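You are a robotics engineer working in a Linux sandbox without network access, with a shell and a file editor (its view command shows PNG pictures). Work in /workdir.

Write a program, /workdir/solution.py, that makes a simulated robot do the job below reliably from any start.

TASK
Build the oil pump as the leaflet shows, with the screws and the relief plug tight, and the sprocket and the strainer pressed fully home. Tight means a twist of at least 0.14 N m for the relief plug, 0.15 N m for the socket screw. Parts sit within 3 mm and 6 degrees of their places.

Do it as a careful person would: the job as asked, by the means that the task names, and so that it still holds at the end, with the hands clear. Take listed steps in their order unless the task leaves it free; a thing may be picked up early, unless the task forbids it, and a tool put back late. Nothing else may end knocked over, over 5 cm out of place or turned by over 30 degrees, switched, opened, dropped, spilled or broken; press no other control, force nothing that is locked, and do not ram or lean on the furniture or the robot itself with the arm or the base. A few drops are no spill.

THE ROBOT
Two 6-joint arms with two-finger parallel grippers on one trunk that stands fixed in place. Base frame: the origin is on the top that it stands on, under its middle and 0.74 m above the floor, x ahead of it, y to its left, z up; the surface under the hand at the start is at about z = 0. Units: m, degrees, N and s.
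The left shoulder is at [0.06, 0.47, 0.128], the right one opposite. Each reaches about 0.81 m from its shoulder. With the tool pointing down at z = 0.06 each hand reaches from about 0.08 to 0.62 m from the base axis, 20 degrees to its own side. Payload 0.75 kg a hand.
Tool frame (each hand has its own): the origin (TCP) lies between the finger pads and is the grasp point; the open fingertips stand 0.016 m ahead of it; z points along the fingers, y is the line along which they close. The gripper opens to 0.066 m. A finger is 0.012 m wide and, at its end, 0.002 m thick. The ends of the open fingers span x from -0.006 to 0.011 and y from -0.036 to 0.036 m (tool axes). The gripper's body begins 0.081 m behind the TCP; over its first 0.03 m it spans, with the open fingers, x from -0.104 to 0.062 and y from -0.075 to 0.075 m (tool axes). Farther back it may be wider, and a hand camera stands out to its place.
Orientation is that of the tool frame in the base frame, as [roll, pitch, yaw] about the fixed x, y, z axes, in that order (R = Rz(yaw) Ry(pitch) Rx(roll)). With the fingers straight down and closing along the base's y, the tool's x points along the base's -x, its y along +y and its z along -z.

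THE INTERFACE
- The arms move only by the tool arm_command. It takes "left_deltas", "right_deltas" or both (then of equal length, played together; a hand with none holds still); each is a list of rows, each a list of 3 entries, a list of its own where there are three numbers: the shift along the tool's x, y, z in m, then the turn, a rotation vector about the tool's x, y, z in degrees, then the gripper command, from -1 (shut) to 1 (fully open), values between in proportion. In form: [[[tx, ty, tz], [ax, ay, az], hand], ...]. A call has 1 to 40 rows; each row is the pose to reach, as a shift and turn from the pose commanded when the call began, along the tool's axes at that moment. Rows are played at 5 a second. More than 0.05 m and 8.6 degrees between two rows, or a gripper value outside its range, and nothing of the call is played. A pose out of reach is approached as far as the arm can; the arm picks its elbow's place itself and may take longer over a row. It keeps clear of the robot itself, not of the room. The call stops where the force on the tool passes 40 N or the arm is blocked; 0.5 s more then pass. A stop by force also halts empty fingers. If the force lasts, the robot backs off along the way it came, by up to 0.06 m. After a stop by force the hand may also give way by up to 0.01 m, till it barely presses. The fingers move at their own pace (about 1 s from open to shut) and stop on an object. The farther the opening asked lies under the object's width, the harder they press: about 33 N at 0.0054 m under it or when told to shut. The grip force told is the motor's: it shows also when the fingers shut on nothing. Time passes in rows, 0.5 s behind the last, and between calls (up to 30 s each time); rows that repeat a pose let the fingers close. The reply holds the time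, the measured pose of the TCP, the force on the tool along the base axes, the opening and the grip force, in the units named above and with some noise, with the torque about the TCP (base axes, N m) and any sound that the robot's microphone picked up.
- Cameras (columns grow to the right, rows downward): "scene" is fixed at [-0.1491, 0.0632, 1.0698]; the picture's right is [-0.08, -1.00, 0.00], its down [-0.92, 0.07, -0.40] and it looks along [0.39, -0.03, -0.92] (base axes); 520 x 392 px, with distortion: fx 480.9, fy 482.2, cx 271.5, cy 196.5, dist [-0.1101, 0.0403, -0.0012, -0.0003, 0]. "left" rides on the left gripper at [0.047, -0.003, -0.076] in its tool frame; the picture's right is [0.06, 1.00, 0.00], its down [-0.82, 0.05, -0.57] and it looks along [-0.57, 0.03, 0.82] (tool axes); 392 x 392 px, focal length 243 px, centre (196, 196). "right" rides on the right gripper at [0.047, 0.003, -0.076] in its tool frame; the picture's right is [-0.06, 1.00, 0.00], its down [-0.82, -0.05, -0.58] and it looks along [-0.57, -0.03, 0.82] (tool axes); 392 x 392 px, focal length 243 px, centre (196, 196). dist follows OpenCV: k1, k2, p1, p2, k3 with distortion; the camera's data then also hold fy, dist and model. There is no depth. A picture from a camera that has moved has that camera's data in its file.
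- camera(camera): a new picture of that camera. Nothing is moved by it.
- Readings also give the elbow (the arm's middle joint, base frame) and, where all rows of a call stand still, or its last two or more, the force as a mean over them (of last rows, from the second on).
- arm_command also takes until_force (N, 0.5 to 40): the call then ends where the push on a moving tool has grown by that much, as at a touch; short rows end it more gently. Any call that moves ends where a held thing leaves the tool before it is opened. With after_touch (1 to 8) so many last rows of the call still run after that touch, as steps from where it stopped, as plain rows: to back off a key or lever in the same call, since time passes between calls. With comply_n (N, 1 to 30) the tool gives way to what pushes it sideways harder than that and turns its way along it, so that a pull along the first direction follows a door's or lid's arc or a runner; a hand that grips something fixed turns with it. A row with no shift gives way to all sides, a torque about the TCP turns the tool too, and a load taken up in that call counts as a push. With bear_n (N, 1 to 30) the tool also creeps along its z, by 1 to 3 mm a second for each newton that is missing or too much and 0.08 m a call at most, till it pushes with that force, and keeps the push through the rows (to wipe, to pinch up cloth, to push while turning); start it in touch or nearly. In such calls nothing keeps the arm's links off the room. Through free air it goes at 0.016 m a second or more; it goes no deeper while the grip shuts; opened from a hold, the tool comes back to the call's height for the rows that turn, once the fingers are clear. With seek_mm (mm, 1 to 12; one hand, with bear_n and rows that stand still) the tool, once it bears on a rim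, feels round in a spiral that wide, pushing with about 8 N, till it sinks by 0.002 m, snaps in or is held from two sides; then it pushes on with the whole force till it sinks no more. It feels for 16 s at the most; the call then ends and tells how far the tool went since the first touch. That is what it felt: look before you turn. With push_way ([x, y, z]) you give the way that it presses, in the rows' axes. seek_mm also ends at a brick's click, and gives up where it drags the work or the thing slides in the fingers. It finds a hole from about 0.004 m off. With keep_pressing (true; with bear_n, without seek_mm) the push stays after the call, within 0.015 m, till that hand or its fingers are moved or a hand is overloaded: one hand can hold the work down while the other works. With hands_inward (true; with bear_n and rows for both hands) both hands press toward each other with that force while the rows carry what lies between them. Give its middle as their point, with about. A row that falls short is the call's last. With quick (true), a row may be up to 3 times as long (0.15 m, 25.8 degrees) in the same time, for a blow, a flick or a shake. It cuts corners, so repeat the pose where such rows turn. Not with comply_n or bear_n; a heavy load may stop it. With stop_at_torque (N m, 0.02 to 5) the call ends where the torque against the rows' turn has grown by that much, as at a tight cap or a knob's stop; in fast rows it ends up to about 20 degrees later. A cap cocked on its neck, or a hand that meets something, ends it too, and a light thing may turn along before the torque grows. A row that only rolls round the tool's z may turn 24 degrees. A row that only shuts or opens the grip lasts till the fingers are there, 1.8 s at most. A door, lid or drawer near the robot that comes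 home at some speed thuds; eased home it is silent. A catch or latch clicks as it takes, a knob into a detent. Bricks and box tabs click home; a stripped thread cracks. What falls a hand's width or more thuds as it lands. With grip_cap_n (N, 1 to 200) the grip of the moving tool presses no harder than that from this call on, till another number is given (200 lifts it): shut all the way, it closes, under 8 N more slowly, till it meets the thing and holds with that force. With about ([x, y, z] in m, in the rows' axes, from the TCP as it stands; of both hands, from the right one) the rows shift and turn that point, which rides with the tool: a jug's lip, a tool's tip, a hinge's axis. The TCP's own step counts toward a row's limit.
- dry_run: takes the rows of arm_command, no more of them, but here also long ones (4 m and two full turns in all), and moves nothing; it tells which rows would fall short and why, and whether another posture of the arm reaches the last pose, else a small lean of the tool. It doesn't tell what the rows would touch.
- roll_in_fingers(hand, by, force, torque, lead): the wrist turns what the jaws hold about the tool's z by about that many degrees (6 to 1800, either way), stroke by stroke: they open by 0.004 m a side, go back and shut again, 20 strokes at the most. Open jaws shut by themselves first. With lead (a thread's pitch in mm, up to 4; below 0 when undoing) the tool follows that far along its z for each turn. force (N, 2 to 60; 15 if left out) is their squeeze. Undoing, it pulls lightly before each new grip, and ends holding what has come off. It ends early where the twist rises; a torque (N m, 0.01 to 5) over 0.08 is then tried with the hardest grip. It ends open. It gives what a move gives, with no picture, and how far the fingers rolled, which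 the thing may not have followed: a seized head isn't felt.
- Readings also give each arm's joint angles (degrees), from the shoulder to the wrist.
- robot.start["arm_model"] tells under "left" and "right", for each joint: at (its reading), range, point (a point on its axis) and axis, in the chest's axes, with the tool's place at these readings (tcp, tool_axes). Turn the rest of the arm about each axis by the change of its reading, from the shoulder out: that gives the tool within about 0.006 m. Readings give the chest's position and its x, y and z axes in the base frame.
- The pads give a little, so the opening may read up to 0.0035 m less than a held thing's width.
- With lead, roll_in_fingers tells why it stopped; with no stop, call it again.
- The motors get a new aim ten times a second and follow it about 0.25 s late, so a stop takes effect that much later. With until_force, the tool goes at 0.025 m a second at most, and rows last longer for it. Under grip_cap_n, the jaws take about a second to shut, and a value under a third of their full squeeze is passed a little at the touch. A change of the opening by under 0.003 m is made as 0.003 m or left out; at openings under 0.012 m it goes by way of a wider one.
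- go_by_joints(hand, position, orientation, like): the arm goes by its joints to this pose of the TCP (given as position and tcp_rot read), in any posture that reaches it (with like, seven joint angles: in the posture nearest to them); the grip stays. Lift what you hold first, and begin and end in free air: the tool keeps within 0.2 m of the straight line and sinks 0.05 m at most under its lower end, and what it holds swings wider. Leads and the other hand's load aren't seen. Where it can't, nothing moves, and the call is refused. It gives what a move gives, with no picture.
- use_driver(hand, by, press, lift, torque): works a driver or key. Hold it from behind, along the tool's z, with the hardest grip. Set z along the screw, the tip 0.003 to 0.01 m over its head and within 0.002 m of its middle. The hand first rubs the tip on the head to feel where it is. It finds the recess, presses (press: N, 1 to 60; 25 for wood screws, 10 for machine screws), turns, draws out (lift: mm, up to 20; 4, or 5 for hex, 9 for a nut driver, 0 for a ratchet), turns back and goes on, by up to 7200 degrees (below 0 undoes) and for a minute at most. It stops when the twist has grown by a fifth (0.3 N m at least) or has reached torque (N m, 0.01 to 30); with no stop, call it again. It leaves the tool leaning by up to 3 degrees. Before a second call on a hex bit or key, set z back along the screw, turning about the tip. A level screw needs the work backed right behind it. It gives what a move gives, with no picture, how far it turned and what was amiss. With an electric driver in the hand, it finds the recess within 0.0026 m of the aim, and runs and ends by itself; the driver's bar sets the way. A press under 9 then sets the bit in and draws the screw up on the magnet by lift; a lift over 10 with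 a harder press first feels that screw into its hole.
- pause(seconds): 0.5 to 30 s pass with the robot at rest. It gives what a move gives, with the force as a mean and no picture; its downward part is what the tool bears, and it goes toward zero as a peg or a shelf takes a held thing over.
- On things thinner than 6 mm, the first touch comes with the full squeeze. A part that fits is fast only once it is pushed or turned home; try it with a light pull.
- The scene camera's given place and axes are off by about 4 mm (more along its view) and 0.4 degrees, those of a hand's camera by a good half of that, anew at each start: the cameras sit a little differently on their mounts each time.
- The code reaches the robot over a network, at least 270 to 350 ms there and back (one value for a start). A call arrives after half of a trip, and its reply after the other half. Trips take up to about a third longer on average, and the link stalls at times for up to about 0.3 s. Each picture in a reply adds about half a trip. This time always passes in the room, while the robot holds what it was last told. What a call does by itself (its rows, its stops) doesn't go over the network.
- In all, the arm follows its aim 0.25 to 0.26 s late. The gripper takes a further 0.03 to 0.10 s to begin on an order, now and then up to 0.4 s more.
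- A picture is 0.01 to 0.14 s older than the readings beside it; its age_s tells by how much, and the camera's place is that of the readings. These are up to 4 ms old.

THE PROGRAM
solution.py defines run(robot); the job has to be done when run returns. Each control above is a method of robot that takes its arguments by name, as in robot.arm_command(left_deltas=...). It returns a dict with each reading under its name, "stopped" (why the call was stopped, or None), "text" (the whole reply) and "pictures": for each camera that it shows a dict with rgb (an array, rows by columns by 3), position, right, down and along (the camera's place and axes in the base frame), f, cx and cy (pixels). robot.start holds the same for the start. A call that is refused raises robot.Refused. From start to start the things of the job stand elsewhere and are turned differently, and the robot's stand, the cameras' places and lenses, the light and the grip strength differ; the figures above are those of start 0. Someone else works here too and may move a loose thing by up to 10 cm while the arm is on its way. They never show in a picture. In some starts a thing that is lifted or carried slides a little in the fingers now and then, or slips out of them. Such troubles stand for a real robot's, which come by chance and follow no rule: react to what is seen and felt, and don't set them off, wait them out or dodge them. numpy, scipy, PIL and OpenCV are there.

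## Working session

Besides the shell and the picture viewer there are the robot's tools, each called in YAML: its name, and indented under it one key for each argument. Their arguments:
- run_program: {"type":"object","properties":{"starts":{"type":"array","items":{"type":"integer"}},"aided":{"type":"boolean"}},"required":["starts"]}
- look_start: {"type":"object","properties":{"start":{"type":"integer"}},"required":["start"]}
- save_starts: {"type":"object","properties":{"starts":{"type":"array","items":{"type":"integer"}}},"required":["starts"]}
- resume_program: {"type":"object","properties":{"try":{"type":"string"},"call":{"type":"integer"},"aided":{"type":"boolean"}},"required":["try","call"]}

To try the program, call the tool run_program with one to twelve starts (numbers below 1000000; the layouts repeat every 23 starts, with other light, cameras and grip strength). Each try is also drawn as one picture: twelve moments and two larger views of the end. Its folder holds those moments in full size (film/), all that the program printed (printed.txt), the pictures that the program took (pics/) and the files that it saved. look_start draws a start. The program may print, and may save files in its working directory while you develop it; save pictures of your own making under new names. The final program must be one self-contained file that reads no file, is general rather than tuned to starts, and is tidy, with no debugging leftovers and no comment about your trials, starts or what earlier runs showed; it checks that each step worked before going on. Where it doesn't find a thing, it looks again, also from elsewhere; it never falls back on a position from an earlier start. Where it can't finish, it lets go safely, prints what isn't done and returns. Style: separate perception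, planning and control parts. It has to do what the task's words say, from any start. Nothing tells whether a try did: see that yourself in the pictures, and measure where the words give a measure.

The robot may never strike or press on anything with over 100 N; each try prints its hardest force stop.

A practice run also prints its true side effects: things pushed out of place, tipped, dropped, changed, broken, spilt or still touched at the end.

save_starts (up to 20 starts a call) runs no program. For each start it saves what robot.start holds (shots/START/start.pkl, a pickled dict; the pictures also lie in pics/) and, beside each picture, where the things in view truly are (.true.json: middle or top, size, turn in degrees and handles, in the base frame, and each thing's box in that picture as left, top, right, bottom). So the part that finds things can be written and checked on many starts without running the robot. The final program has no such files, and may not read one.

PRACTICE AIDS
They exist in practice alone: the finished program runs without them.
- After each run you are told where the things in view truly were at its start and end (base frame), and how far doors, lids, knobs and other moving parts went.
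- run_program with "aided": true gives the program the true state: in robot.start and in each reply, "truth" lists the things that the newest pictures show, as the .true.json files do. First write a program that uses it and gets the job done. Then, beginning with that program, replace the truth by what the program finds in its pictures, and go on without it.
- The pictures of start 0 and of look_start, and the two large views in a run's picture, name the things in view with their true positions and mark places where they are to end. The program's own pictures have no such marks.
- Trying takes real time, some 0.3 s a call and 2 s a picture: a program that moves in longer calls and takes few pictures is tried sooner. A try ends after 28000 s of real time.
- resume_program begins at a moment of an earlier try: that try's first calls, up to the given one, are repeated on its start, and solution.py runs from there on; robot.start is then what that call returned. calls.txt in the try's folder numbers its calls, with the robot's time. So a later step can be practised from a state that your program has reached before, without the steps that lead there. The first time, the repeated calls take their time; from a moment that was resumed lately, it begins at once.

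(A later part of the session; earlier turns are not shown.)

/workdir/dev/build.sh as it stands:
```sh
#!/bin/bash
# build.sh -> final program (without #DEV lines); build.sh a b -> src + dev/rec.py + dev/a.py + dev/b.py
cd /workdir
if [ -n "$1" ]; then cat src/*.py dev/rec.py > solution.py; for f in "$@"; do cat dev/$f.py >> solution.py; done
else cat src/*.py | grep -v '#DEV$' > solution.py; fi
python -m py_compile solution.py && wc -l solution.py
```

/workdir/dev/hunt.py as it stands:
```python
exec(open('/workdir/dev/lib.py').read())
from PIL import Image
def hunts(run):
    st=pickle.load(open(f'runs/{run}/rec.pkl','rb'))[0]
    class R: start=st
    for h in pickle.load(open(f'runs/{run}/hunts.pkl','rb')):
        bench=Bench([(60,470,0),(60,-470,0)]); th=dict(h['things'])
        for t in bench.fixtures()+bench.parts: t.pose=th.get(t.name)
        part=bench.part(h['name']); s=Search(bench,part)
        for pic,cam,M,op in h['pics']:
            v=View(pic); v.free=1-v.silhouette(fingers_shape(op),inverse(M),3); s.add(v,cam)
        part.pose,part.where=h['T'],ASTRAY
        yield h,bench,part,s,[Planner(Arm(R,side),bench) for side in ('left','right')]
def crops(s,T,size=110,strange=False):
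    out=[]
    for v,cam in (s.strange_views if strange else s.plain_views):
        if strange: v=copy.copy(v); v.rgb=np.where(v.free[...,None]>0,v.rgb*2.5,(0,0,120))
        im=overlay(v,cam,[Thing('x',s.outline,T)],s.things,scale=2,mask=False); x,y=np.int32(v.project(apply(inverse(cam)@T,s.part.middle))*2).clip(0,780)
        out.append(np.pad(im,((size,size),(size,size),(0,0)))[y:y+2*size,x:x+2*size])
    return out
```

```bash
cd /workdir && cat src/80_hand.py
```

```text
# ---------------------------------------------------------------------------------------------------------
# Control: what one hand can do
# ---------------------------------------------------------------------------------------------------------

class Hand:
    """One arm with its camera, and the part that it holds."""

    def __init__(self, robot, arm, bench):
        self.arm, self.bench, self.side = arm, bench, arm.side
        self.eye, self.planner = Eye(robot, self.arm), Planner(self.arm, bench)
        self.held = self.grasp = self.plan = None

    def look(self, *loose, without=None):
        """Finds where the hand truly is, and where the given things are."""
        self.check_hold()
        view, bench = self.eye.shoot(), self.bench
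        things = [t for t in bench.landmarks() if t not in loose and t is not without] + list(loose)
        blockers = [bench.key] + [p for p in bench.standing() if p not in things]
        if self.held:
            blockers.append(Thing("held", self.held.shape, self.arm.tool() @ self.grasp))
        before = self.arm.tool()  #DEV
        fit = self.eye.fix(view, things, loose, blockers)
        dev_look(self, fit, before, things, loose)  #DEV
        return view, fit

    def grips(self, width):
        return abs(self.arm.opening - width) < 4

    def check_hold(self):
        if self.held and not self.grips(self.plan.width):
            raise Trouble(f"the {self.held.name} has slipped out of the fingers")

    def travel(self, goal, opening=None):
        if opening:
            self.arm.asked_opening = min(opening, Arm.FULL_OPENING)
        load = apply(self.grasp, self.held.shape.corners()[::3]) if self.held else np.zeros((0, 3))
        self.arm.follow(*self.planner.route(goal, load))

    def go_to_see(self, point, distance, turn=0, yaw=None):
        """Brings the camera before a point, facing along a yaw or turned from the arm; tells whether there is a way to."""
        yaw = self.planner.bearing_of(point) + turn if yaw is None else yaw
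        viewpoint = self.planner.view(point, self.eye.mount, distance, yaw)
        if viewpoint is not None:
            self.travel(viewpoint, Arm.FULL_OPENING)
        return viewpoint is not None

    def rise(self, height, stride=12.0, free=True):
        self.arm.move(shifted(self.arm.tool(), UP * height), stride, free)

    def back_off(self):
        """Gets clear after a trouble, and notes a part that is gone from the fingers."""
        arm, part = self.arm, self.held
        arm.relax()
        if not (part and self.grips(self.plan.width)) and arm.asked_opening == 0:
            arm.grip(arm.opening + 8)
        tool = arm.tool()
        way_up = [joints for z, joints in self.planner.column(tool, arm.joints) if z < min(tool[2, 3] + 90, 200)]
        if part and arm.asked_opening:
            self.lose()
        if way_up[1:]:
            arm.follow(way_up[1:], stride=8.0, free=False)

    def lose(self):
        """Notes where a part that has left the fingers is to be expected."""
        part, bench = self.held, self.bench
        self.let_go(LOST)
        foot = apply(inverse(bench.place_of(part, part.mouths[0])), part.pose[:3, 3])
        if np.hypot(*foot[:2]) < (6 if part.lead else 2) and foot[2] < 0:
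            self.note_placed(part)
        else:
            part.pose = flat_pose(*apply(part.pose, part.middle)[:2])

    # Finding parts

    def scan(self, part, view, around, reach=Sweep.REACH):
        """Searches a view for an upright part near a place, and notes the others that show; tells whether it is there."""
        bench, camera, area = self.bench, self.eye.camera()[0], around[:2] + np.outer((-1, 1), (reach, reach))
        seen = False
        for other in bench.loose():
            found = spot(view, camera, other.shape, area, other.symmetry, bench.fixtures(), 3)
            dev_scan(other, found, other is part)  #DEV
            if found and found[0][0] > (0.45 if other is part else 0.65):
                other.pose = nearest_look_alike(found[0][1], other.pose, other.symmetry)
                seen |= other is part
        return seen

    def hunt(self, part, view, around):
        """Searches a view for a part that may lie any way, and looks closely at what may be it; tells whether it is."""
        search, before = Search(self.bench, part), part.pose
        search.add(view, self.eye.camera()[0])
        rough = [T for score, T in search.poses_near(around, Sweep.REACH, 2.2)
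                 if score > 0.4 and part.sweep.failures_at(apply(T, part.middle)) < 2]
        middles = np.array([apply(T, part.middle) for T in rough]).reshape(-1, 3)
        for index in best_apart(middles, -np.arange(len(middles)), 25, 2):
            search, part.pose = Search(self.bench, part), rough[index]
            for turn in (-50, 50, 0):
                if self.go_to_see(middles[index], 150, turn + 25 * part.sweep.failures_at(middles[index])):
                    search.add(self.look()[0], self.eye.camera()[0])
            found = search.poses_near(middles[index], 24, 1.5, leaning=True) if len(search.plain_views) > 1 else []
            if found: dev_hunt(self, part, search, (0, rough[index]), *found[0])  #DEV
            if found and found[0][0] > 0.55:
                part.pose, part.where = search.right_way_round(found[0][1]), ASTRAY
                return True
            part.sweep.dead_ends.append(middles[index])
        part.pose = before
        return False

    def refine(self, part):
        """Looks again at an upright part that is about to be taken; tells whether it is still there."""
        part.information = information_of([4, 4, 0.2, 0.1, 0.1, 3])
        fit = self.look(part)[1]
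        if fit and fit.share(part) > 0.4:
            part.pose = fit.pose_of(part)
        return fit and fit.share(part) > 0.4

    # Taking parts and putting them down

    @staticmethod
    def overhang(T, part, tool):
        """How far a part at this pose reaches up over the fingertips."""
        return apply(T, part.shape.corners())[:, 2].max() - apply(tool, FINGERTIP)[2]

    def pick(self, part, plan):
        """Takes a part as planned; gives False if it isn't where it was."""
        arm, planned, hold = self.arm, part.pose, plan.hold
        over = self.overhang(part.pose, part, part.pose @ hold)
        self.travel(shifted(part.pose @ hold, UP * (over + 40)), plan.width + plan.spare)
        fixes = []
        if part.where != LOOSE:
            fixes.append(self.look()[1])
        elif not self.scan(part, self.look()[0], part.pose[:3, 3], 110) or np.abs(difference(part.pose, planned)).max() > 12:
            return False
        arm.move(shifted(part.pose @ hold, UP * (over + 4)))
        if part.where not in (LOOSE, ASTRAY) or tilt_of(part.pose) > 3:
            fixes.append(self.look()[1])
        elif not self.refine(part) and part.where == LOOSE:
            return False
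        if part.where == SEATED and not any(fixes):
            raise Trouble(f"the tray of the {part.name} doesn't show")
        if arm.line_up(shifted(part.pose @ hold, UP * over), FINGERTIP, (1, 7), 2.0, 2.0) > 4:
            raise Trouble(f"the fingers don't get over the {part.name}")
        arm.move(shifted(part.pose @ hold, UP * 0.3), 6.0, free=part.where != ASTRAY)
        if arm.line_up(part.pose @ hold, FINGERTIP, (-0.7, 0.9 if plan.turn is not None else 2.5), 0.7, 1.0, 5) > 3:
            raise Trouble(f"the fingers don't get round the {part.name}")
        self.close_on(part, plan)
        return True

    def close_on(self, part, plan):
        """Shuts the fingers on a part and lifts it clear."""
        arm = self.arm
        before = inverse(arm.tool()) @ part.pose  #DEV
        arm.grip(0, grip_cap_n=part.squeeze)
        log("  gripped", part.name, arm.opening, "moved", difference(inverse(arm.tool()) @ part.pose, before))  #DEV
        if not self.grips(plan.width):
            raise Trouble(f"the fingers have missed the {part.name}")
        self.grasp = inverse(arm.tool()) @ part.pose
        self.grasp[1, 3] -= apply(self.grasp, apply(plan.hold, FINGERTIP))[1]
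        depth = part.mouths[0] - part.pose[2, 3] if part.where == STUCK else 0
        self.held, self.plan, part.where, part.sweep = part, plan, HELD, None
        arm.relax()
        self.expect_new_load()
        self.rise(16 + max(depth - 10, 0), 5.0, free=False)
        self.rise(25)
        dev_lifted(self)  #DEV

    def expect_new_load(self):
        self.arm.friction.expect_change(0.1)
        self.arm.calibration.expect_change()

    def let_go(self, where):
        part, self.held = self.held, None
        part.pose, part.where = self.arm.tool() @ self.grasp, where
        self.expect_new_load()

    def release(self, where, spare):
        """Opens the fingers and rises clear of the part."""
        part = self.held
        self.check_hold()
        self.let_go(where)
        self.arm.grip(self.arm.opening + spare)
        self.rise(self.overhang(part.pose, part, self.arm.tool()) + 30, 8.0)

    def put_down(self):
        """Sets the held part down on a free spot of the bench."""
        part, arm, tilt = self.held, self.arm, self.plan.tilt
        cost, tool = self.planner.free_spot(part, self.grasp, self.plan.width, tilt)
        if not np.isfinite(cost):
            raise Trouble(f"there is no room to put the {part.name} down")
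        self.travel(shifted(tool, UP * 25))
        self.look()
        arm.move(shifted(tool, UP * 7), 6.0)
        arm.line_up(tool, FINGERTIP, (5, 9), 2.0, 2.0, 3)
        arm.press_on(shifted(tool, -2 * UP), 1, apply(self.grasp, part.middle))
        dev_down(self, tool)  #DEV
        arm.ease()
        self.release(LOST if part.seat or tilt % 180 else LOOSE, SPARE_OPENING)
        part.pose = flat_pose(*apply(part.pose, part.middle)[:2], 0, yaw_of(part.pose))

    # Fitting a held part

    def check_grasp(self, view, large_only=False):
        """Refines the part's place in the fingers; a large part shows also whether it has slid down in them."""
        part, options = self.held, []
        to_hold = lever(self.grasp[:3, :3] @ part.hold)
        information = to_hold.T @ information_of([0.6, 0.15, 0.4, 0.5, 0.7, 3.0 if part.period else 0.3]) @ to_hold
        for slide in (0, 2.5, 5, 7.5):
            thing = Thing(part.name, part.shape, self.grasp @ pose(-slide * UP))
            thing.information = information
            fit = Fit(view, self.eye.mount, [thing], None, [thing]).run((5, 4, 3, 2, 2) if slide else (8, 6, 4, 3, 2, 2))
            if not slide or fit.count() > 45:
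                options.append((fit.count() - (6 + 2 * slide if slide else 0), fit, thing))
        _, fit, thing = max(options, key=lambda option: option[0])
        dev_grasp(self, fit, thing)  #DEV
        if fit.share() > 0.45 and fit.count() > (45 if large_only else 12):
            self.grasp = fit.pose_of(thing)

    def depth_under(self, height):
        return height - apply(inverse(self.bench.body.pose), (self.arm.tool() @ self.grasp)[:3, 3])[2]

    def tool_for(self, height):
        return self.bench.place_of(self.held, height, self.plan.turn) @ inverse(self.grasp)

    def insert(self):
        """Carries the held part to its place, brings it in and lets go."""
        part = self.held
        self.arm.sounds.clear()
        self.travel(self.tool_for(part.mouths[0] + 25))
        self.check_grasp(self.look()[0])
        for mouth in part.mouths:
            self.enter(mouth)
        self.lower()
        self.release(PLACED, 7)
        self.note_placed(part)

    def note_placed(self, part):
        turn = self.bench.turn_of(part.pose)
        part.pose, part.where = self.bench.place_of(part, part.let_go if part.lead else part.home, turn), PLACED

    def enter(self, mouth):
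        """Brings the part's foot in at a mouth: past the chamfer if that is the shaft's, just onto it if a thread's."""
        arm, part = self.arm, self.held
        depth = 4.2 if mouth == SHAFT_TOP else 2.2
        for attempt in range(4):
            if mouth == part.mouths[0] or attempt:
                arm.move(self.tool_for(mouth + 3), 6.0, free=not attempt)
            else:
                arm.sink(self.tool_for(mouth + 3))
            view = self.look()[0]
            if mouth == part.mouths[0]:
                self.check_grasp(view, large_only=True)  # the hole's rim would pass for the foot of a small part
            if self.depth_under(mouth) < -12:
                break
            foot = apply(self.grasp, (*part.hold[:2], 0))
            for _ in range(3):
                if arm.line_up(self.tool_for(mouth), foot, (1.2, 4), 0.35, 0.5 if part.period else 3.0) < 1.1:
                    break
            at_thread = mouth - part.let_go < depth
            arm.dip(foot, (3.0 if at_thread else max(5.5, depth + 2.5)) - self.depth_under(mouth))
            dev_depth(self, "dipped", mouth)  #DEV
            if at_thread:
                return
            if abs(self.depth_under(mouth) - 0.3) > 0.9 and self.depth_under(mouth) < depth:
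                arm.dip(foot, max(7.0, depth + 4) - self.depth_under(mouth))
                dev_depth(self, "dipped again", mouth)  #DEV
            if self.depth_under(mouth) >= depth:
                return
            arm.bear(6, seek=3)
            dev_depth(self, "sought", mouth)  #DEV
            aside = (apply(arm.tool(), foot) - apply(self.tool_for(mouth), foot))[:2]
            if self.depth_under(mouth) >= 4.2 and np.hypot(*aside) < 5.5:
                return
            if part.hold[2] > part.width:  # a slender part may have swung in the fingers and is to be taken afresh
                self.plan = replace(self.plan, turn=None)
                break
        raise Trouble(f"the {part.name} doesn't go in")

    def lower(self):
        """Takes a part that has entered down to where it is let go; a thread is set on with a light push."""
        arm, part = self.arm, self.held
        target, foot = self.tool_for(part.let_go), self.grasp[:3, 3]
        arm.sink(target)
        dev_depth(self, "lowered", part.let_go)  #DEV
        for force in (4, 8, 13, 18, 22) if part.push else (4, 8):
            if -self.depth_under(part.let_go) < (0.3 if part.push or part.lead else 1.5) or arm.has_heard("snap"):
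                break
            arm.press_on(target, force, foot)
            dev_depth(self, f"pressed {force}", part.let_go)  #DEV
        arm.ease()
        if self.depth_under(part.mouths[-1] - 3 if part.push else part.let_go + 7.5) < 0:
            raise Trouble(f"the {part.name} sticks")

    # Checking a part in its place

    def measure(self, part):
        """How much higher than expected a part shows in its place, or None if it doesn't show; notes its turn."""
        view, bench, fits = self.look(without=part)[0], self.bench, []
        camera, others = self.eye.camera()[0], [t for t in bench.landmarks() if t is not part]
        for rise in np.arange(0, part.mouths[0] + 3 - part.pose[2, 3], 4):
            thing = Thing(part.name, part.shape, shifted(part.pose, UP * rise), (0.3, 0.3, 2.0, 0.3, 0.3, 4.0))
            fit = Fit(view, camera, [thing], None, [thing], others).run((5, 3, 2, 2))
            fits.append((fit.count() / max(fit.expected[part.name], 25), fit.pose_of(thing)))
        share, seen = max(fits, key=lambda item: item[0])
        log("  measured", part.name, [(round(s, 2), round(float(T[2, 3] - part.pose[2, 3]), 1)) for s, T in fits][:8], truth_of(part, seen))  #DEV
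        if share < 0.45:
            return None
        part.pose = flat_pose(*part.pose[:3, 3], yaw_of(seen))
        return seen[2, 3] - part.pose[2, 3]

    def measure_from_round_about(self, part):
        """Measures a part from other sides, till it shows."""
        point = apply(part.pose, UP * part.height)
        for turn in (0, 60, -60):
            if self.go_to_see(point, 140, turn):
                if (rise := self.measure(part)) is not None:
                    return rise
        return None

    def press_home(self, part, rise):
        """Presses a part that stands too high by about the rise; gives how far above their end the fingertips stay."""
        arm, (opening, height) = self.arm, part.pressed_at
        point = apply(self.bench.place_of(part, height, self.bench.turn_of(part.pose)), (*part.hold[:2], 0))
        tool = self.planner.upright_over(point, opening, part)
        rise = max(part.home + part.height + rise - height, 0)
        self.travel(shifted(tool, UP * (rise + 30)))
        arm.grip(opening, grip_cap_n=200)
        self.look(without=part)
        arm.move(shifted(tool, UP * (rise + 8)), 6.0)
        arm.line_up(shifted(tool, UP * rise), FINGERTIP, (5, 9), 0.6, 3.0, 5)
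        arm.sounds.clear()
        for force in (6, 14, 22, 27, 31, 35) if part.push else (5,):
            arm.press_on(tool, force, FINGERTIP)
            log("  tips", force, difference(arm.tool(), tool), "F", arm.force, arm.has_heard("snap"))  #DEV
            left = arm.tool()[2, 3] - tool[2, 3]
            if arm.has_heard("snap") or left < (part.leeway if force >= part.push else -3):
                break
        arm.ease()
        arm.move(shifted(tool, UP * (rise + 30)), 8.0)
        return left


class Turner:
    """Runs a threaded part down and tightens it with the fingers of one hand."""

    def __init__(self, hand, part, spare=4.5):
        self.hand, self.arm, self.bench, self.part = hand, hand.arm, hand.bench, part
        self.opening = part.width * (1.16 if part.grasp_period else 1) + spare
        self.first, self.room = hand.planner.stroke(part, self.grip_point(part.home), self.opening)

    def grip_point(self, height):
        return self.bench.place_of(self.part, max(height, self.part.home) + self.part.turned_at)[:3, 3]

    def stroke(self):
        """The tool's pose at the start of a stroke, with the fingers on flats if there are any, and its angle."""
        part, period = self.part, self.part.grasp_period
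        start = pose(self.grip_point(part.pose[2, 3] - 0.5) + FINGERTIP, self.first[:3, :3])
        if not period:
            return start, self.room
        ahead = (yaw_of(start @ pose(R=pointing_down(0))) + 90 - yaw_of(part.pose) + 5) % period - 5
        return start @ flat_pose(0, 0, 0, ahead), (self.room - ahead) // period * period

    def come_down(self, start, over=13.0):
        """Goes up clear of the head, turns back there, and comes down round it."""
        hand, arm = self.hand, self.arm
        arm.grip(self.opening)
        if arm.tool()[2, 3] < start[2, 3] + over - 3:
            hand.rise(start[2, 3] + over + 1 - arm.tool()[2, 3], 6.0, free=False)
        arm.follow([hand.planner.joints_at(shifted(start, UP * over))])
        hand.look()
        arm.move(start, 6.0)

    def take_head(self, start, afresh):
        for _ in range(3):
            if afresh:
                self.come_down(start)
            if self.arm.line_up(start, FINGERTIP, (-0.5, 0.5), 0.7, 3.0, 5) < 2:
                self.arm.grip(0, grip_cap_n=200)
                if self.hand.grips(self.part.width):
                    return
            afresh = True
        raise Trouble(f"the fingers don't get hold of the {self.part.name}")

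    def hover(self):
        self.hand.travel(shifted(self.stroke()[0], UP * 45), self.opening)

    def straighten(self, crosswise):
        """Pinches the head and rocks it under a light push, so that a part that leans finds its thread.

        Tells whether the head is there.
        """
        hand, arm, part, pivot = self.hand, self.arm, self.part, pose(FINGERTIP + 11 * UP)
        turn, rise = min((part.grasp_period or 90) * crosswise, self.room), UP * (part.let_go - part.pose[2, 3])
        tool = shifted(self.stroke()[0] @ flat_pose(0, 0, 0, turn), rise - 5 * UP)
        self.hover()
        self.come_down(tool, 19)
        arm.grip(0, grip_cap_n=15)
        if there := hand.grips(part.width):
            part.pose = shifted(part.pose, rise)
            with contextlib.suppress(Trouble):  # a head that is held by its edge may leave the fingers
                for lean in (0, 7, 15, 5, -5, -15, -6, 0):
                    arm.press(shifted(tool @ pivot @ pose(R=rotation((0, lean, 0))) @ inverse(pivot), -UP), 2, FINGERTIP)
                    log("  rocked", lean, arm.opening, truth_of(part, part.pose))  #DEV
                arm.ease()
        arm.grip(self.opening)
        hand.rise(45)
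        return there

    def wind_up(self, room):
        """Turns on in small steps till the part is well over tight; gives the twist that it has borne."""
        arm, twists, best, gripped = self.arm, [0.0], 0.0, self.arm.tool()
        for _ in range(int(min(room, 70) / 4.5)):
            walked = np.linalg.norm(difference(arm.tool(), gripped)[:2])
            if best > self.part.tight + 0.1 or walked > 4 or not arm.roll(4.5):
                break
            twists.append(arm.twist)
            best = max(best, np.mean(twists[-2:]))
        log("     wound", np.array(twists[1:]), "open", arm.opening, "walked", (inverse(arm.tool()) @ gripped)[:3, 3])  #DEV
        arm.relax()
        return best

    def run(self):
        """Gives the twist that the part is tightened with."""
        hand, arm, part, twists = self.hand, self.arm, self.part, [0.0]
        self.hover()
        hand.look()
        seated, afresh = part.pose[2, 3] <= part.home, True
        for _ in range(int(360 * ((part.pose[2, 3] - part.home) / part.lead + 3) / max(self.room - 60, 60)) + 6):
            start, span = self.stroke()
            self.take_head(start @ flat_pose(-2 * (seated and not part.grasp_period), 0), afresh)
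            before = arm.joints @ arm.chain.clockwise
            if seated:
                twists.append(self.wind_up(span))
                seated, afresh = max(twists) > 0.12, True
            else:
                seated = afresh = not arm.roll(span, stop_at_torque=0.1)
            turned = arm.joints @ arm.chain.clockwise - before
            height = max(part.pose[2, 3] - turned / 360 * part.lead, part.home)
            part.pose = self.bench.place_of(part, height, self.bench.turn_of(part.pose) - turned)
            log("  stroke", turned, "open", arm.opening, "twist", arm.twist, "z", height)  #DEV
            arm.grip(self.opening)
            if max(twists) > part.tight + 0.1 - 0.012 * np.sum(np.array(twists) > 0.12) or len(twists) > 6:
                break
            if not afresh:
                arm.roll(-turned)
                log("  back", arm.twist)  #DEV
        hand.rise(45)
        return max(twists)
```

```bash
cd /workdir && cat dev/rec.py dev/e1.py dev/p.py dev/e10.py dev/ok.py dev/lint.py; ls runs | tail -15; du -sh runs; df -h /workdir
```

```text
# ---- development harness ----
import pickle, time, os, sys, traceback
np.set_printoptions(precision=2, suppress=True, linewidth=190)
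class Recorder:
    def __init__(s, robot):
        s.robot, s.start, s.Refused, s.log = robot, robot.start, robot.Refused, []
    def __getattr__(s, name):
        def call(**kw):
            try: r = getattr(s.robot, name)(**kw)
            except s.Refused as e:
                s.log.append((name, kw, ('refused', str(e)))); log('REFUSED', name, e); raise
            s.log.append((name, kw, r)); DEV['clock'] = r.get('clock', DEV['clock']); DEV['n'] += 1; return r
        return call
    def save(s): pickle.dump((s.start, [(n, k, {a: b for a, b in r.items() if a != 'pictures' or k.get('camera') == 'scene'} if isinstance(r, dict) else r) for n, k, r in s.log]), open('rec.pkl', 'wb'))
LOG = []; DEV = dict(clock=0, n=0, rec=None)
def log(*a):
    with open('log.txt', 'a') as f: print(f"{DEV['n']:4d} {DEV['clock']:6.0f}", *[round(float(x), 2) if isinstance(x, (float, np.floating)) else x for x in a], file=f)
def sound(r): return ' '.join(l for l in r['text'].split('\n') if not l.startswith(('left_','right_','clock','chest','left joints allow','right joints allow')))[:400]
def dev_command(arm, options):
    s = sound(arm.reply)
    if s.startswith('stops so far'): s = ''
    if s.strip() or arm.stop: log('    !', arm.side, options, arm.stop, s)
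TRUE = {'cover': 'pump cover', 'sprocket': 'chain sprocket', 'strainer': 'oil strainer'}
def true_name(n): return TRUE.get(n, 'socket screw' if n.startswith('screw') else 'dowel' if n.startswith('dowel') else n)
def truth_of(part, T):
    T = DEV.get('shift', np.eye(4)) @ T
    tr = [t for t in DEV['rec'].log[-1][2].get('truth', []) if t['name'] == true_name(part.name)]
    if not tr: return ''
    h = part.shape.corners()[:, 2].max(); c = apply(T, (0, 0, h / 2))
    t = min(tr, key=lambda t: np.linalg.norm(np.array(t['centre']) * 1000 - c))
    return f"true-believed {np.array(t['centre']) * 1000 - c} yaw {t['yaw']} ({yaw_of(T):.1f}) tilt {t['tilt']} z {t['foot_top_z']}"
def dev_look(hand, fit, before, things, loose):
    a = hand.arm; held = [(hand.held.name, a.tool() @ hand.grasp)] if hand.held else []
    log(f'  look#{len(LOG)}', None if fit is None else (round(fit.share(), 2), fit.count()), difference(a.tool(), before), truth_of(hand.held, held[0][1]) if held else '')
    for p in loose:
        if fit: log('     ', p.name, round(fit.share(p), 2), fit.matched[p.name], difference(fit.pose_of(p), p.pose), 'z', fit.pose_of(p)[2, 3], truth_of(p, fit.pose_of(p)))
    LOG.append(('look', a.side, DEV['rec'].log[-1][2], hand.eye.camera()[0], hand.eye.mount, a.opening, [(t.name, fit.pose_of(t) if fit else t.pose) for t in things], held))
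def dev_grasp(hand, fit, thing):
    log(f'  grasp#{len(LOG)}', round(fit.share(), 2), fit.count(), difference(fit.pose_of(thing), thing.pose))
    LOG.append(('grasp', hand.side, DEV['rec'].log[-1][2], hand.eye.mount, hand.eye.mount, hand.arm.opening, [], [(thing.name, fit.pose_of(thing))]))
def dev_scan(p, found, sought):
    if sought or (found and found[0][0] > 0.45): log('  scan', p.name, [round(s, 2) for s, _ in found], found[0][1][:2, 3] if found else '', truth_of(p, found[0][1]) if found else '')
HUNTS = []
def dev_hunt(hand, part, search, rough, score, T):
    log('  HUNT', part.name, 'rough', rough[0], 'score', score, 'filled', search.filled(search.patch, T), 'at', apply(T, part.middle), 'tilt', tilt_of(T), truth_of(part, T))
    tr = [t for t in DEV['rec'].log[-1][2].get('truth', []) if t['name'] == true_name(part.name)]
    HUNTS.append(dict(name=part.name, pics=[(l[2]['pictures'][hand.side], l[3], l[4], l[5]) for l in LOG[-len(search.plain_views):]], things=[(t.name, t.pose) for t in search.things], rough=rough[1], T=T, truth=tr, shift=DEV.get('shift', np.eye(4))))
    pickle.dump(HUNTS, open('hunts.pkl', 'wb'))
def dev_down(hand, tool): log('  DOWN', difference(hand.arm.tool(), tool), 'F', hand.arm.force, 'open', hand.arm.opening)
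def dev_lifted(hand):
    if DEV.get('drop'): DEV.pop('drop')(hand)
def dev_step(job, name, k): job.done = k + 1; checkpoint(job, name)
def dev_trouble(job, t): log('TROUBLE', str(t)[:160], [f.name for f in traceback.extract_tb(t.__traceback__)][1:])
def dev_depth(hand, tag, h):
    log('  ' + tag, h, difference(hand.arm.tool() @ hand.grasp, hand.bench.place_of(hand.held, h, hand.plan.turn)), 'F', hand.arm.force, 'open', hand.arm.opening)
def dev_press(arm, give):
    J = arm.chain.jacobian(arm.joints); w = np.r_[np.degrees(arm.force) / 1000, arm.reply[arm.side + '_torque']]
    if 0: log('      tau', -J.T @ w, 'lag', arm.aim - arm.aim_for(arm.joints), 'give', give)
def dev_survey(job):
    tr = {t['name']: t for t in job.robot.start.get('truth', [])}; b = job.bench
    log('SURVEY', *[f"{difference(t.pose, b.body.pose)[[0, 1, 5]]}" for t in b.trays.values()], 'body', b.body.pose[:2, 3], round(yaw_of(b.body.pose), 2), [p.name for p in b.loose() if p.pose is None])
    if 'hex key' in tr: DEV['shift'] = flat_pose(*(np.array(tr['hex key']['centre'][:2]) * 1000 + [-52, 273])) @ inverse(b.body.pose)
def _module(): sys.modules.setdefault(__name__, type(sys)(__name__)).__dict__.update({k: v for k, v in globals().items() if isinstance(v, type)})
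def _robots(job, r):
    job.robot = r
    if hasattr(job, 'overview'): job.overview.robot = r
    for h in job.hands: h.arm.robot = h.eye.robot = r
def checkpoint(job, name):
    r = job.robot; _robots(job, None); _module()
    job.shift = DEV.get('shift', np.eye(4)); pickle.dump((job, DEV['n'], DEV['clock']), open(f"cp_{job.done:02d}.pkl", 'wb')); log('CHECKPOINT', job.done, name, 'call', DEV['n']); _robots(job, r)
def restore(robot, path):
    _module(); job, DEV['n'], DEV['clock'] = pickle.load(open(path, 'rb')); _robots(job, robot)
    fresh = {p.name: p for p in list_parts()}
    for p in job.bench.parts: p.__dict__.update({k: v for k, v in fresh[p.name].__dict__.items() if k not in ('pose', 'information', 'where', 'failed_holds') and (k not in p.__dict__ or k in Part.__dataclass_fields__)})
    job.bench.body.shape = body_shape(); job.bench.trays['left'].shape = tray_shape(55); job.bench.trays['right'].shape = tray_shape(56); job.bench.key.shape = key_shape(); job.bench.leaflet.shape = leaflet_shape(); nb = Bench([h.arm.chain.points[1] for h in job.hands]); job.bench.trunk, job.bench.room_of_trunk = nb.trunk, nb.room_of_trunk
    for h in job.hands: h.plan = getattr(h, 'plan', None)
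    job.retrying = False
    pass; DEV['shift'] = getattr(job, 'shift', np.eye(4))
    for h in job.hands: h.arm.note(robot.pause(seconds=0.5)); h.arm.relax()
    return job
final_run = run
_print = print
def print(*a, **k):
    if not str(a[0]).startswith("trouble"): _print(*a, **k)
def run(robot):
    rec = DEV['rec'] = Recorder(robot)
    try: experiment(rec)
    except Exception: print(traceback.format_exc()[-90:]); log(traceback.format_exc()[-1500:])
    finally:
        rec.save(); pickle.dump(DEV.get('lu'), open('lu.pkl', 'wb')); pickle.dump(LOG, open('log.pkl', 'wb'))
def experiment(robot): final_run(robot); log('END')
SEED=1; COUNT=3; SPAN=(0.25,0.9)
def experiment(robot):
    """The whole job; COUNT parts are let go in the midst of their way to the body."""
    global dev_lifted
    key = int(abs(robot.start['pictures']['scene']['position'][1]) * 1e5); rng = np.random.default_rng(key + SEED)
    names = [p.name for p in list_parts()]; w = np.array([0.4 if n.startswith('screw') else 0.6 if n.startswith('dowel') else 1 for n in names])
    chosen = set(rng.choice(names, COUNT, replace=False, p=w / w.sum())); log('CHOSEN', chosen)
    plain = Arm.command
    def dev_lifted(hand):
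        part = hand.held
        if part.name not in chosen or hand.plan.turn is None: return
        def command(arm, steps, **options):
            if len(steps) < 12 or hand.held is not part: return plain(arm, steps, **options)
            Arm.command = plain; chosen.discard(part.name)
            far = np.r_[0, np.cumsum([np.linalg.norm(b[0] - a[0]) for a, b in zip(steps, steps[1:])])]
            f = rng.uniform(*SPAN); k = max(1, int(np.searchsorted(far, f * far[-1])) - 1)
            rows = [[(s / 1000).tolist(), t.tolist(), -1 if i < k else 2 * (arm.opening + 6) / 66 - 1] for i, (s, t) in enumerate(steps[:k + 3])]
            arm.note(robot.arm_command(**{arm.side + '_deltas': rows})); arm.relax(); robot.pause(seconds=1.0); arm.grip(0)
            r = robot.camera(camera='scene'); T = arm.tool() @ hand.grasp
            log('DROP', part.name, round(f, 2), 'hand', apply(DEV['shift'] @ T, part.middle).round(), truth_of(part, T), 'body', (DEV['shift'] @ hand.bench.body.pose)[:2, 3].round())
            arm.stop = 'forced drop'; return False
        Arm.command = command
    Job.TRIES = 4
    final_run(robot); log('END')
"""ok.py RUN: last true place of each part against its home, and what was heard."""
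import pickle,sys,glob,re,numpy as np
HOME={'idler pin':(0,-16.1,14),'drive gear':(0,16.1,14),'idler gear':(0,-16.1,27),'relief piston':(0,-78,14),'relief spring':(0,-78,36),'relief plug':(0,-78,58),'pump cover':(0,0,52),
 'shaft seal':(0,16.1,79),'chain sprocket':(0,16.1,89),'oil strainer':(0,78,38)}
P=[(n,p) for n,p in HOME.items()]+[('dowel',(x,y,41)) for x,y in ((-31,16),(31,-16))]+[('socket screw',(x,y,42)) for x in (-29,29) for y in (-45,45)]
for f in sorted(glob.glob(f'/workdir/runs/{sys.argv[1]}*/rec.pkl')):
    st,L=pickle.load(open(f,'rb')); L=[l[2] for l in L if isinstance(l[2],dict)]
    key=next(t for r in [st]+L for t in r.get('truth',[]) if t['name']=='hex key'); o=np.array(key['centre'][:2])*1000+[-52,273]
    out=[]
    for n,p in P:
        ts=[t for r in L for t in r.get('truth',[]) if t['name']==n and np.hypot(*(np.array(t['centre'][:2])*1000-o-p[:2]))<8]
        if not ts: out.append(f'{n}:unseen'); continue
        t=ts[-1]; d=np.r_[np.array(t['centre'][:2])*1000-o-p[:2],t['foot_top_z'][0]*1000-p[2]]
        if np.abs(d).max()>1.45 or t['tilt']>2: out.append(f"{n}:{d.round()} t{t['tilt']}")
    heard=[re.sub(r'\W+',' ',str(r['heard']))[:14] for r in L if r.get('heard')]
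    print(f.split('/')[-2],'; '.join(out),'| heard',heard)
"""Undefined globals, unused locals/functions in solution.py, and a replay of its first calls."""
import ast,builtins,symtable,re,sys,pickle
src=open('/workdir/solution.py').read(); top=symtable.symtable(src,'s','exec')
known={s.get_name() for s in top.get_symbols() if s.is_assigned() or s.is_imported() or s.is_namespace()}|set(dir(builtins))
def walk(t):
    for s in t.get_symbols():
        if s.is_global() and s.is_referenced() and s.get_name() not in known: print('UNDEFINED',t.get_name(),s.get_name())
    for c in t.get_children(): walk(c)
walk(top); tree=ast.parse(src)
for f in ast.walk(tree):
    if isinstance(f,ast.FunctionDef):
        st={n.id for n in ast.walk(f) if isinstance(n,ast.Name) and isinstance(n.ctx,ast.Store)}|{a.arg for a in f.args.args}
        ld={n.id for n in ast.walk(f) if isinstance(n,ast.Name) and isinstance(n.ctx,ast.Load)}
        if st-ld-{'_','self'}: print('unused in',f.name,st-ld-{'_','self'})
        if len(re.findall(r'\b'+f.name+r'\b',src))<2 and not f.name.startswith('__'): print('unused function',f.name)
stores={n.attr for n in ast.walk(tree) if isinstance(n,ast.Attribute) and isinstance(n.ctx,ast.Store)}
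loads={n.attr for n in ast.walk(tree) if isinstance(n,ast.Attribute) and isinstance(n.ctx,ast.Load)}
print('attributes never read',stores-loads)
print('globals used once',[n for n in known-set(dir(builtins)) if len(re.findall(r'\b'+n+r'\b',src))<2])
sys.path.insert(0,'/workdir'); import solution
st,L=pickle.load(open('/workdir/runs/062_start101/rec.pkl','rb'))
class Replay:
    start=st; n=0
    class Refused(Exception): pass
    def __getattr__(s,name):
        def call(**kw):
            rec=L[Replay.n]; Replay.n+=1; assert rec[0]==name,(rec[0],name); return rec[2]
        return call
job=solution.Job(Replay()); job.survey(); print('survey ok after',Replay.n,'calls',job.bench.body.pose[:2,3].round())
064_start130
064_start131
064_start132
065_start133
065_start134
065_start135
065_start136
065_start137
065_start138
065_start139
065_start140
065_start141
065_start142
065_start143
065_start144
7.9G	runs
Filesystem      Size  Used Avail Use% Mounted on
/dev/vda        252G  9.4G   72G  12% /
```

```bash
cd /workdir && dev/build.sh && python dev/lint.py; awk 'length>126' solution.py; dev/build.sh e1; (OMP_NUM_THREADS=1 N=1 nohup python tmp/h2.py tmp/h_066.pkl > tmp/h_066.txt 2>&1 &)
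```

```text
2605 solution.py
attributes never read set()
globals used once []
survey ok after 5 calls [249.  98.]
2734 solution.py
```

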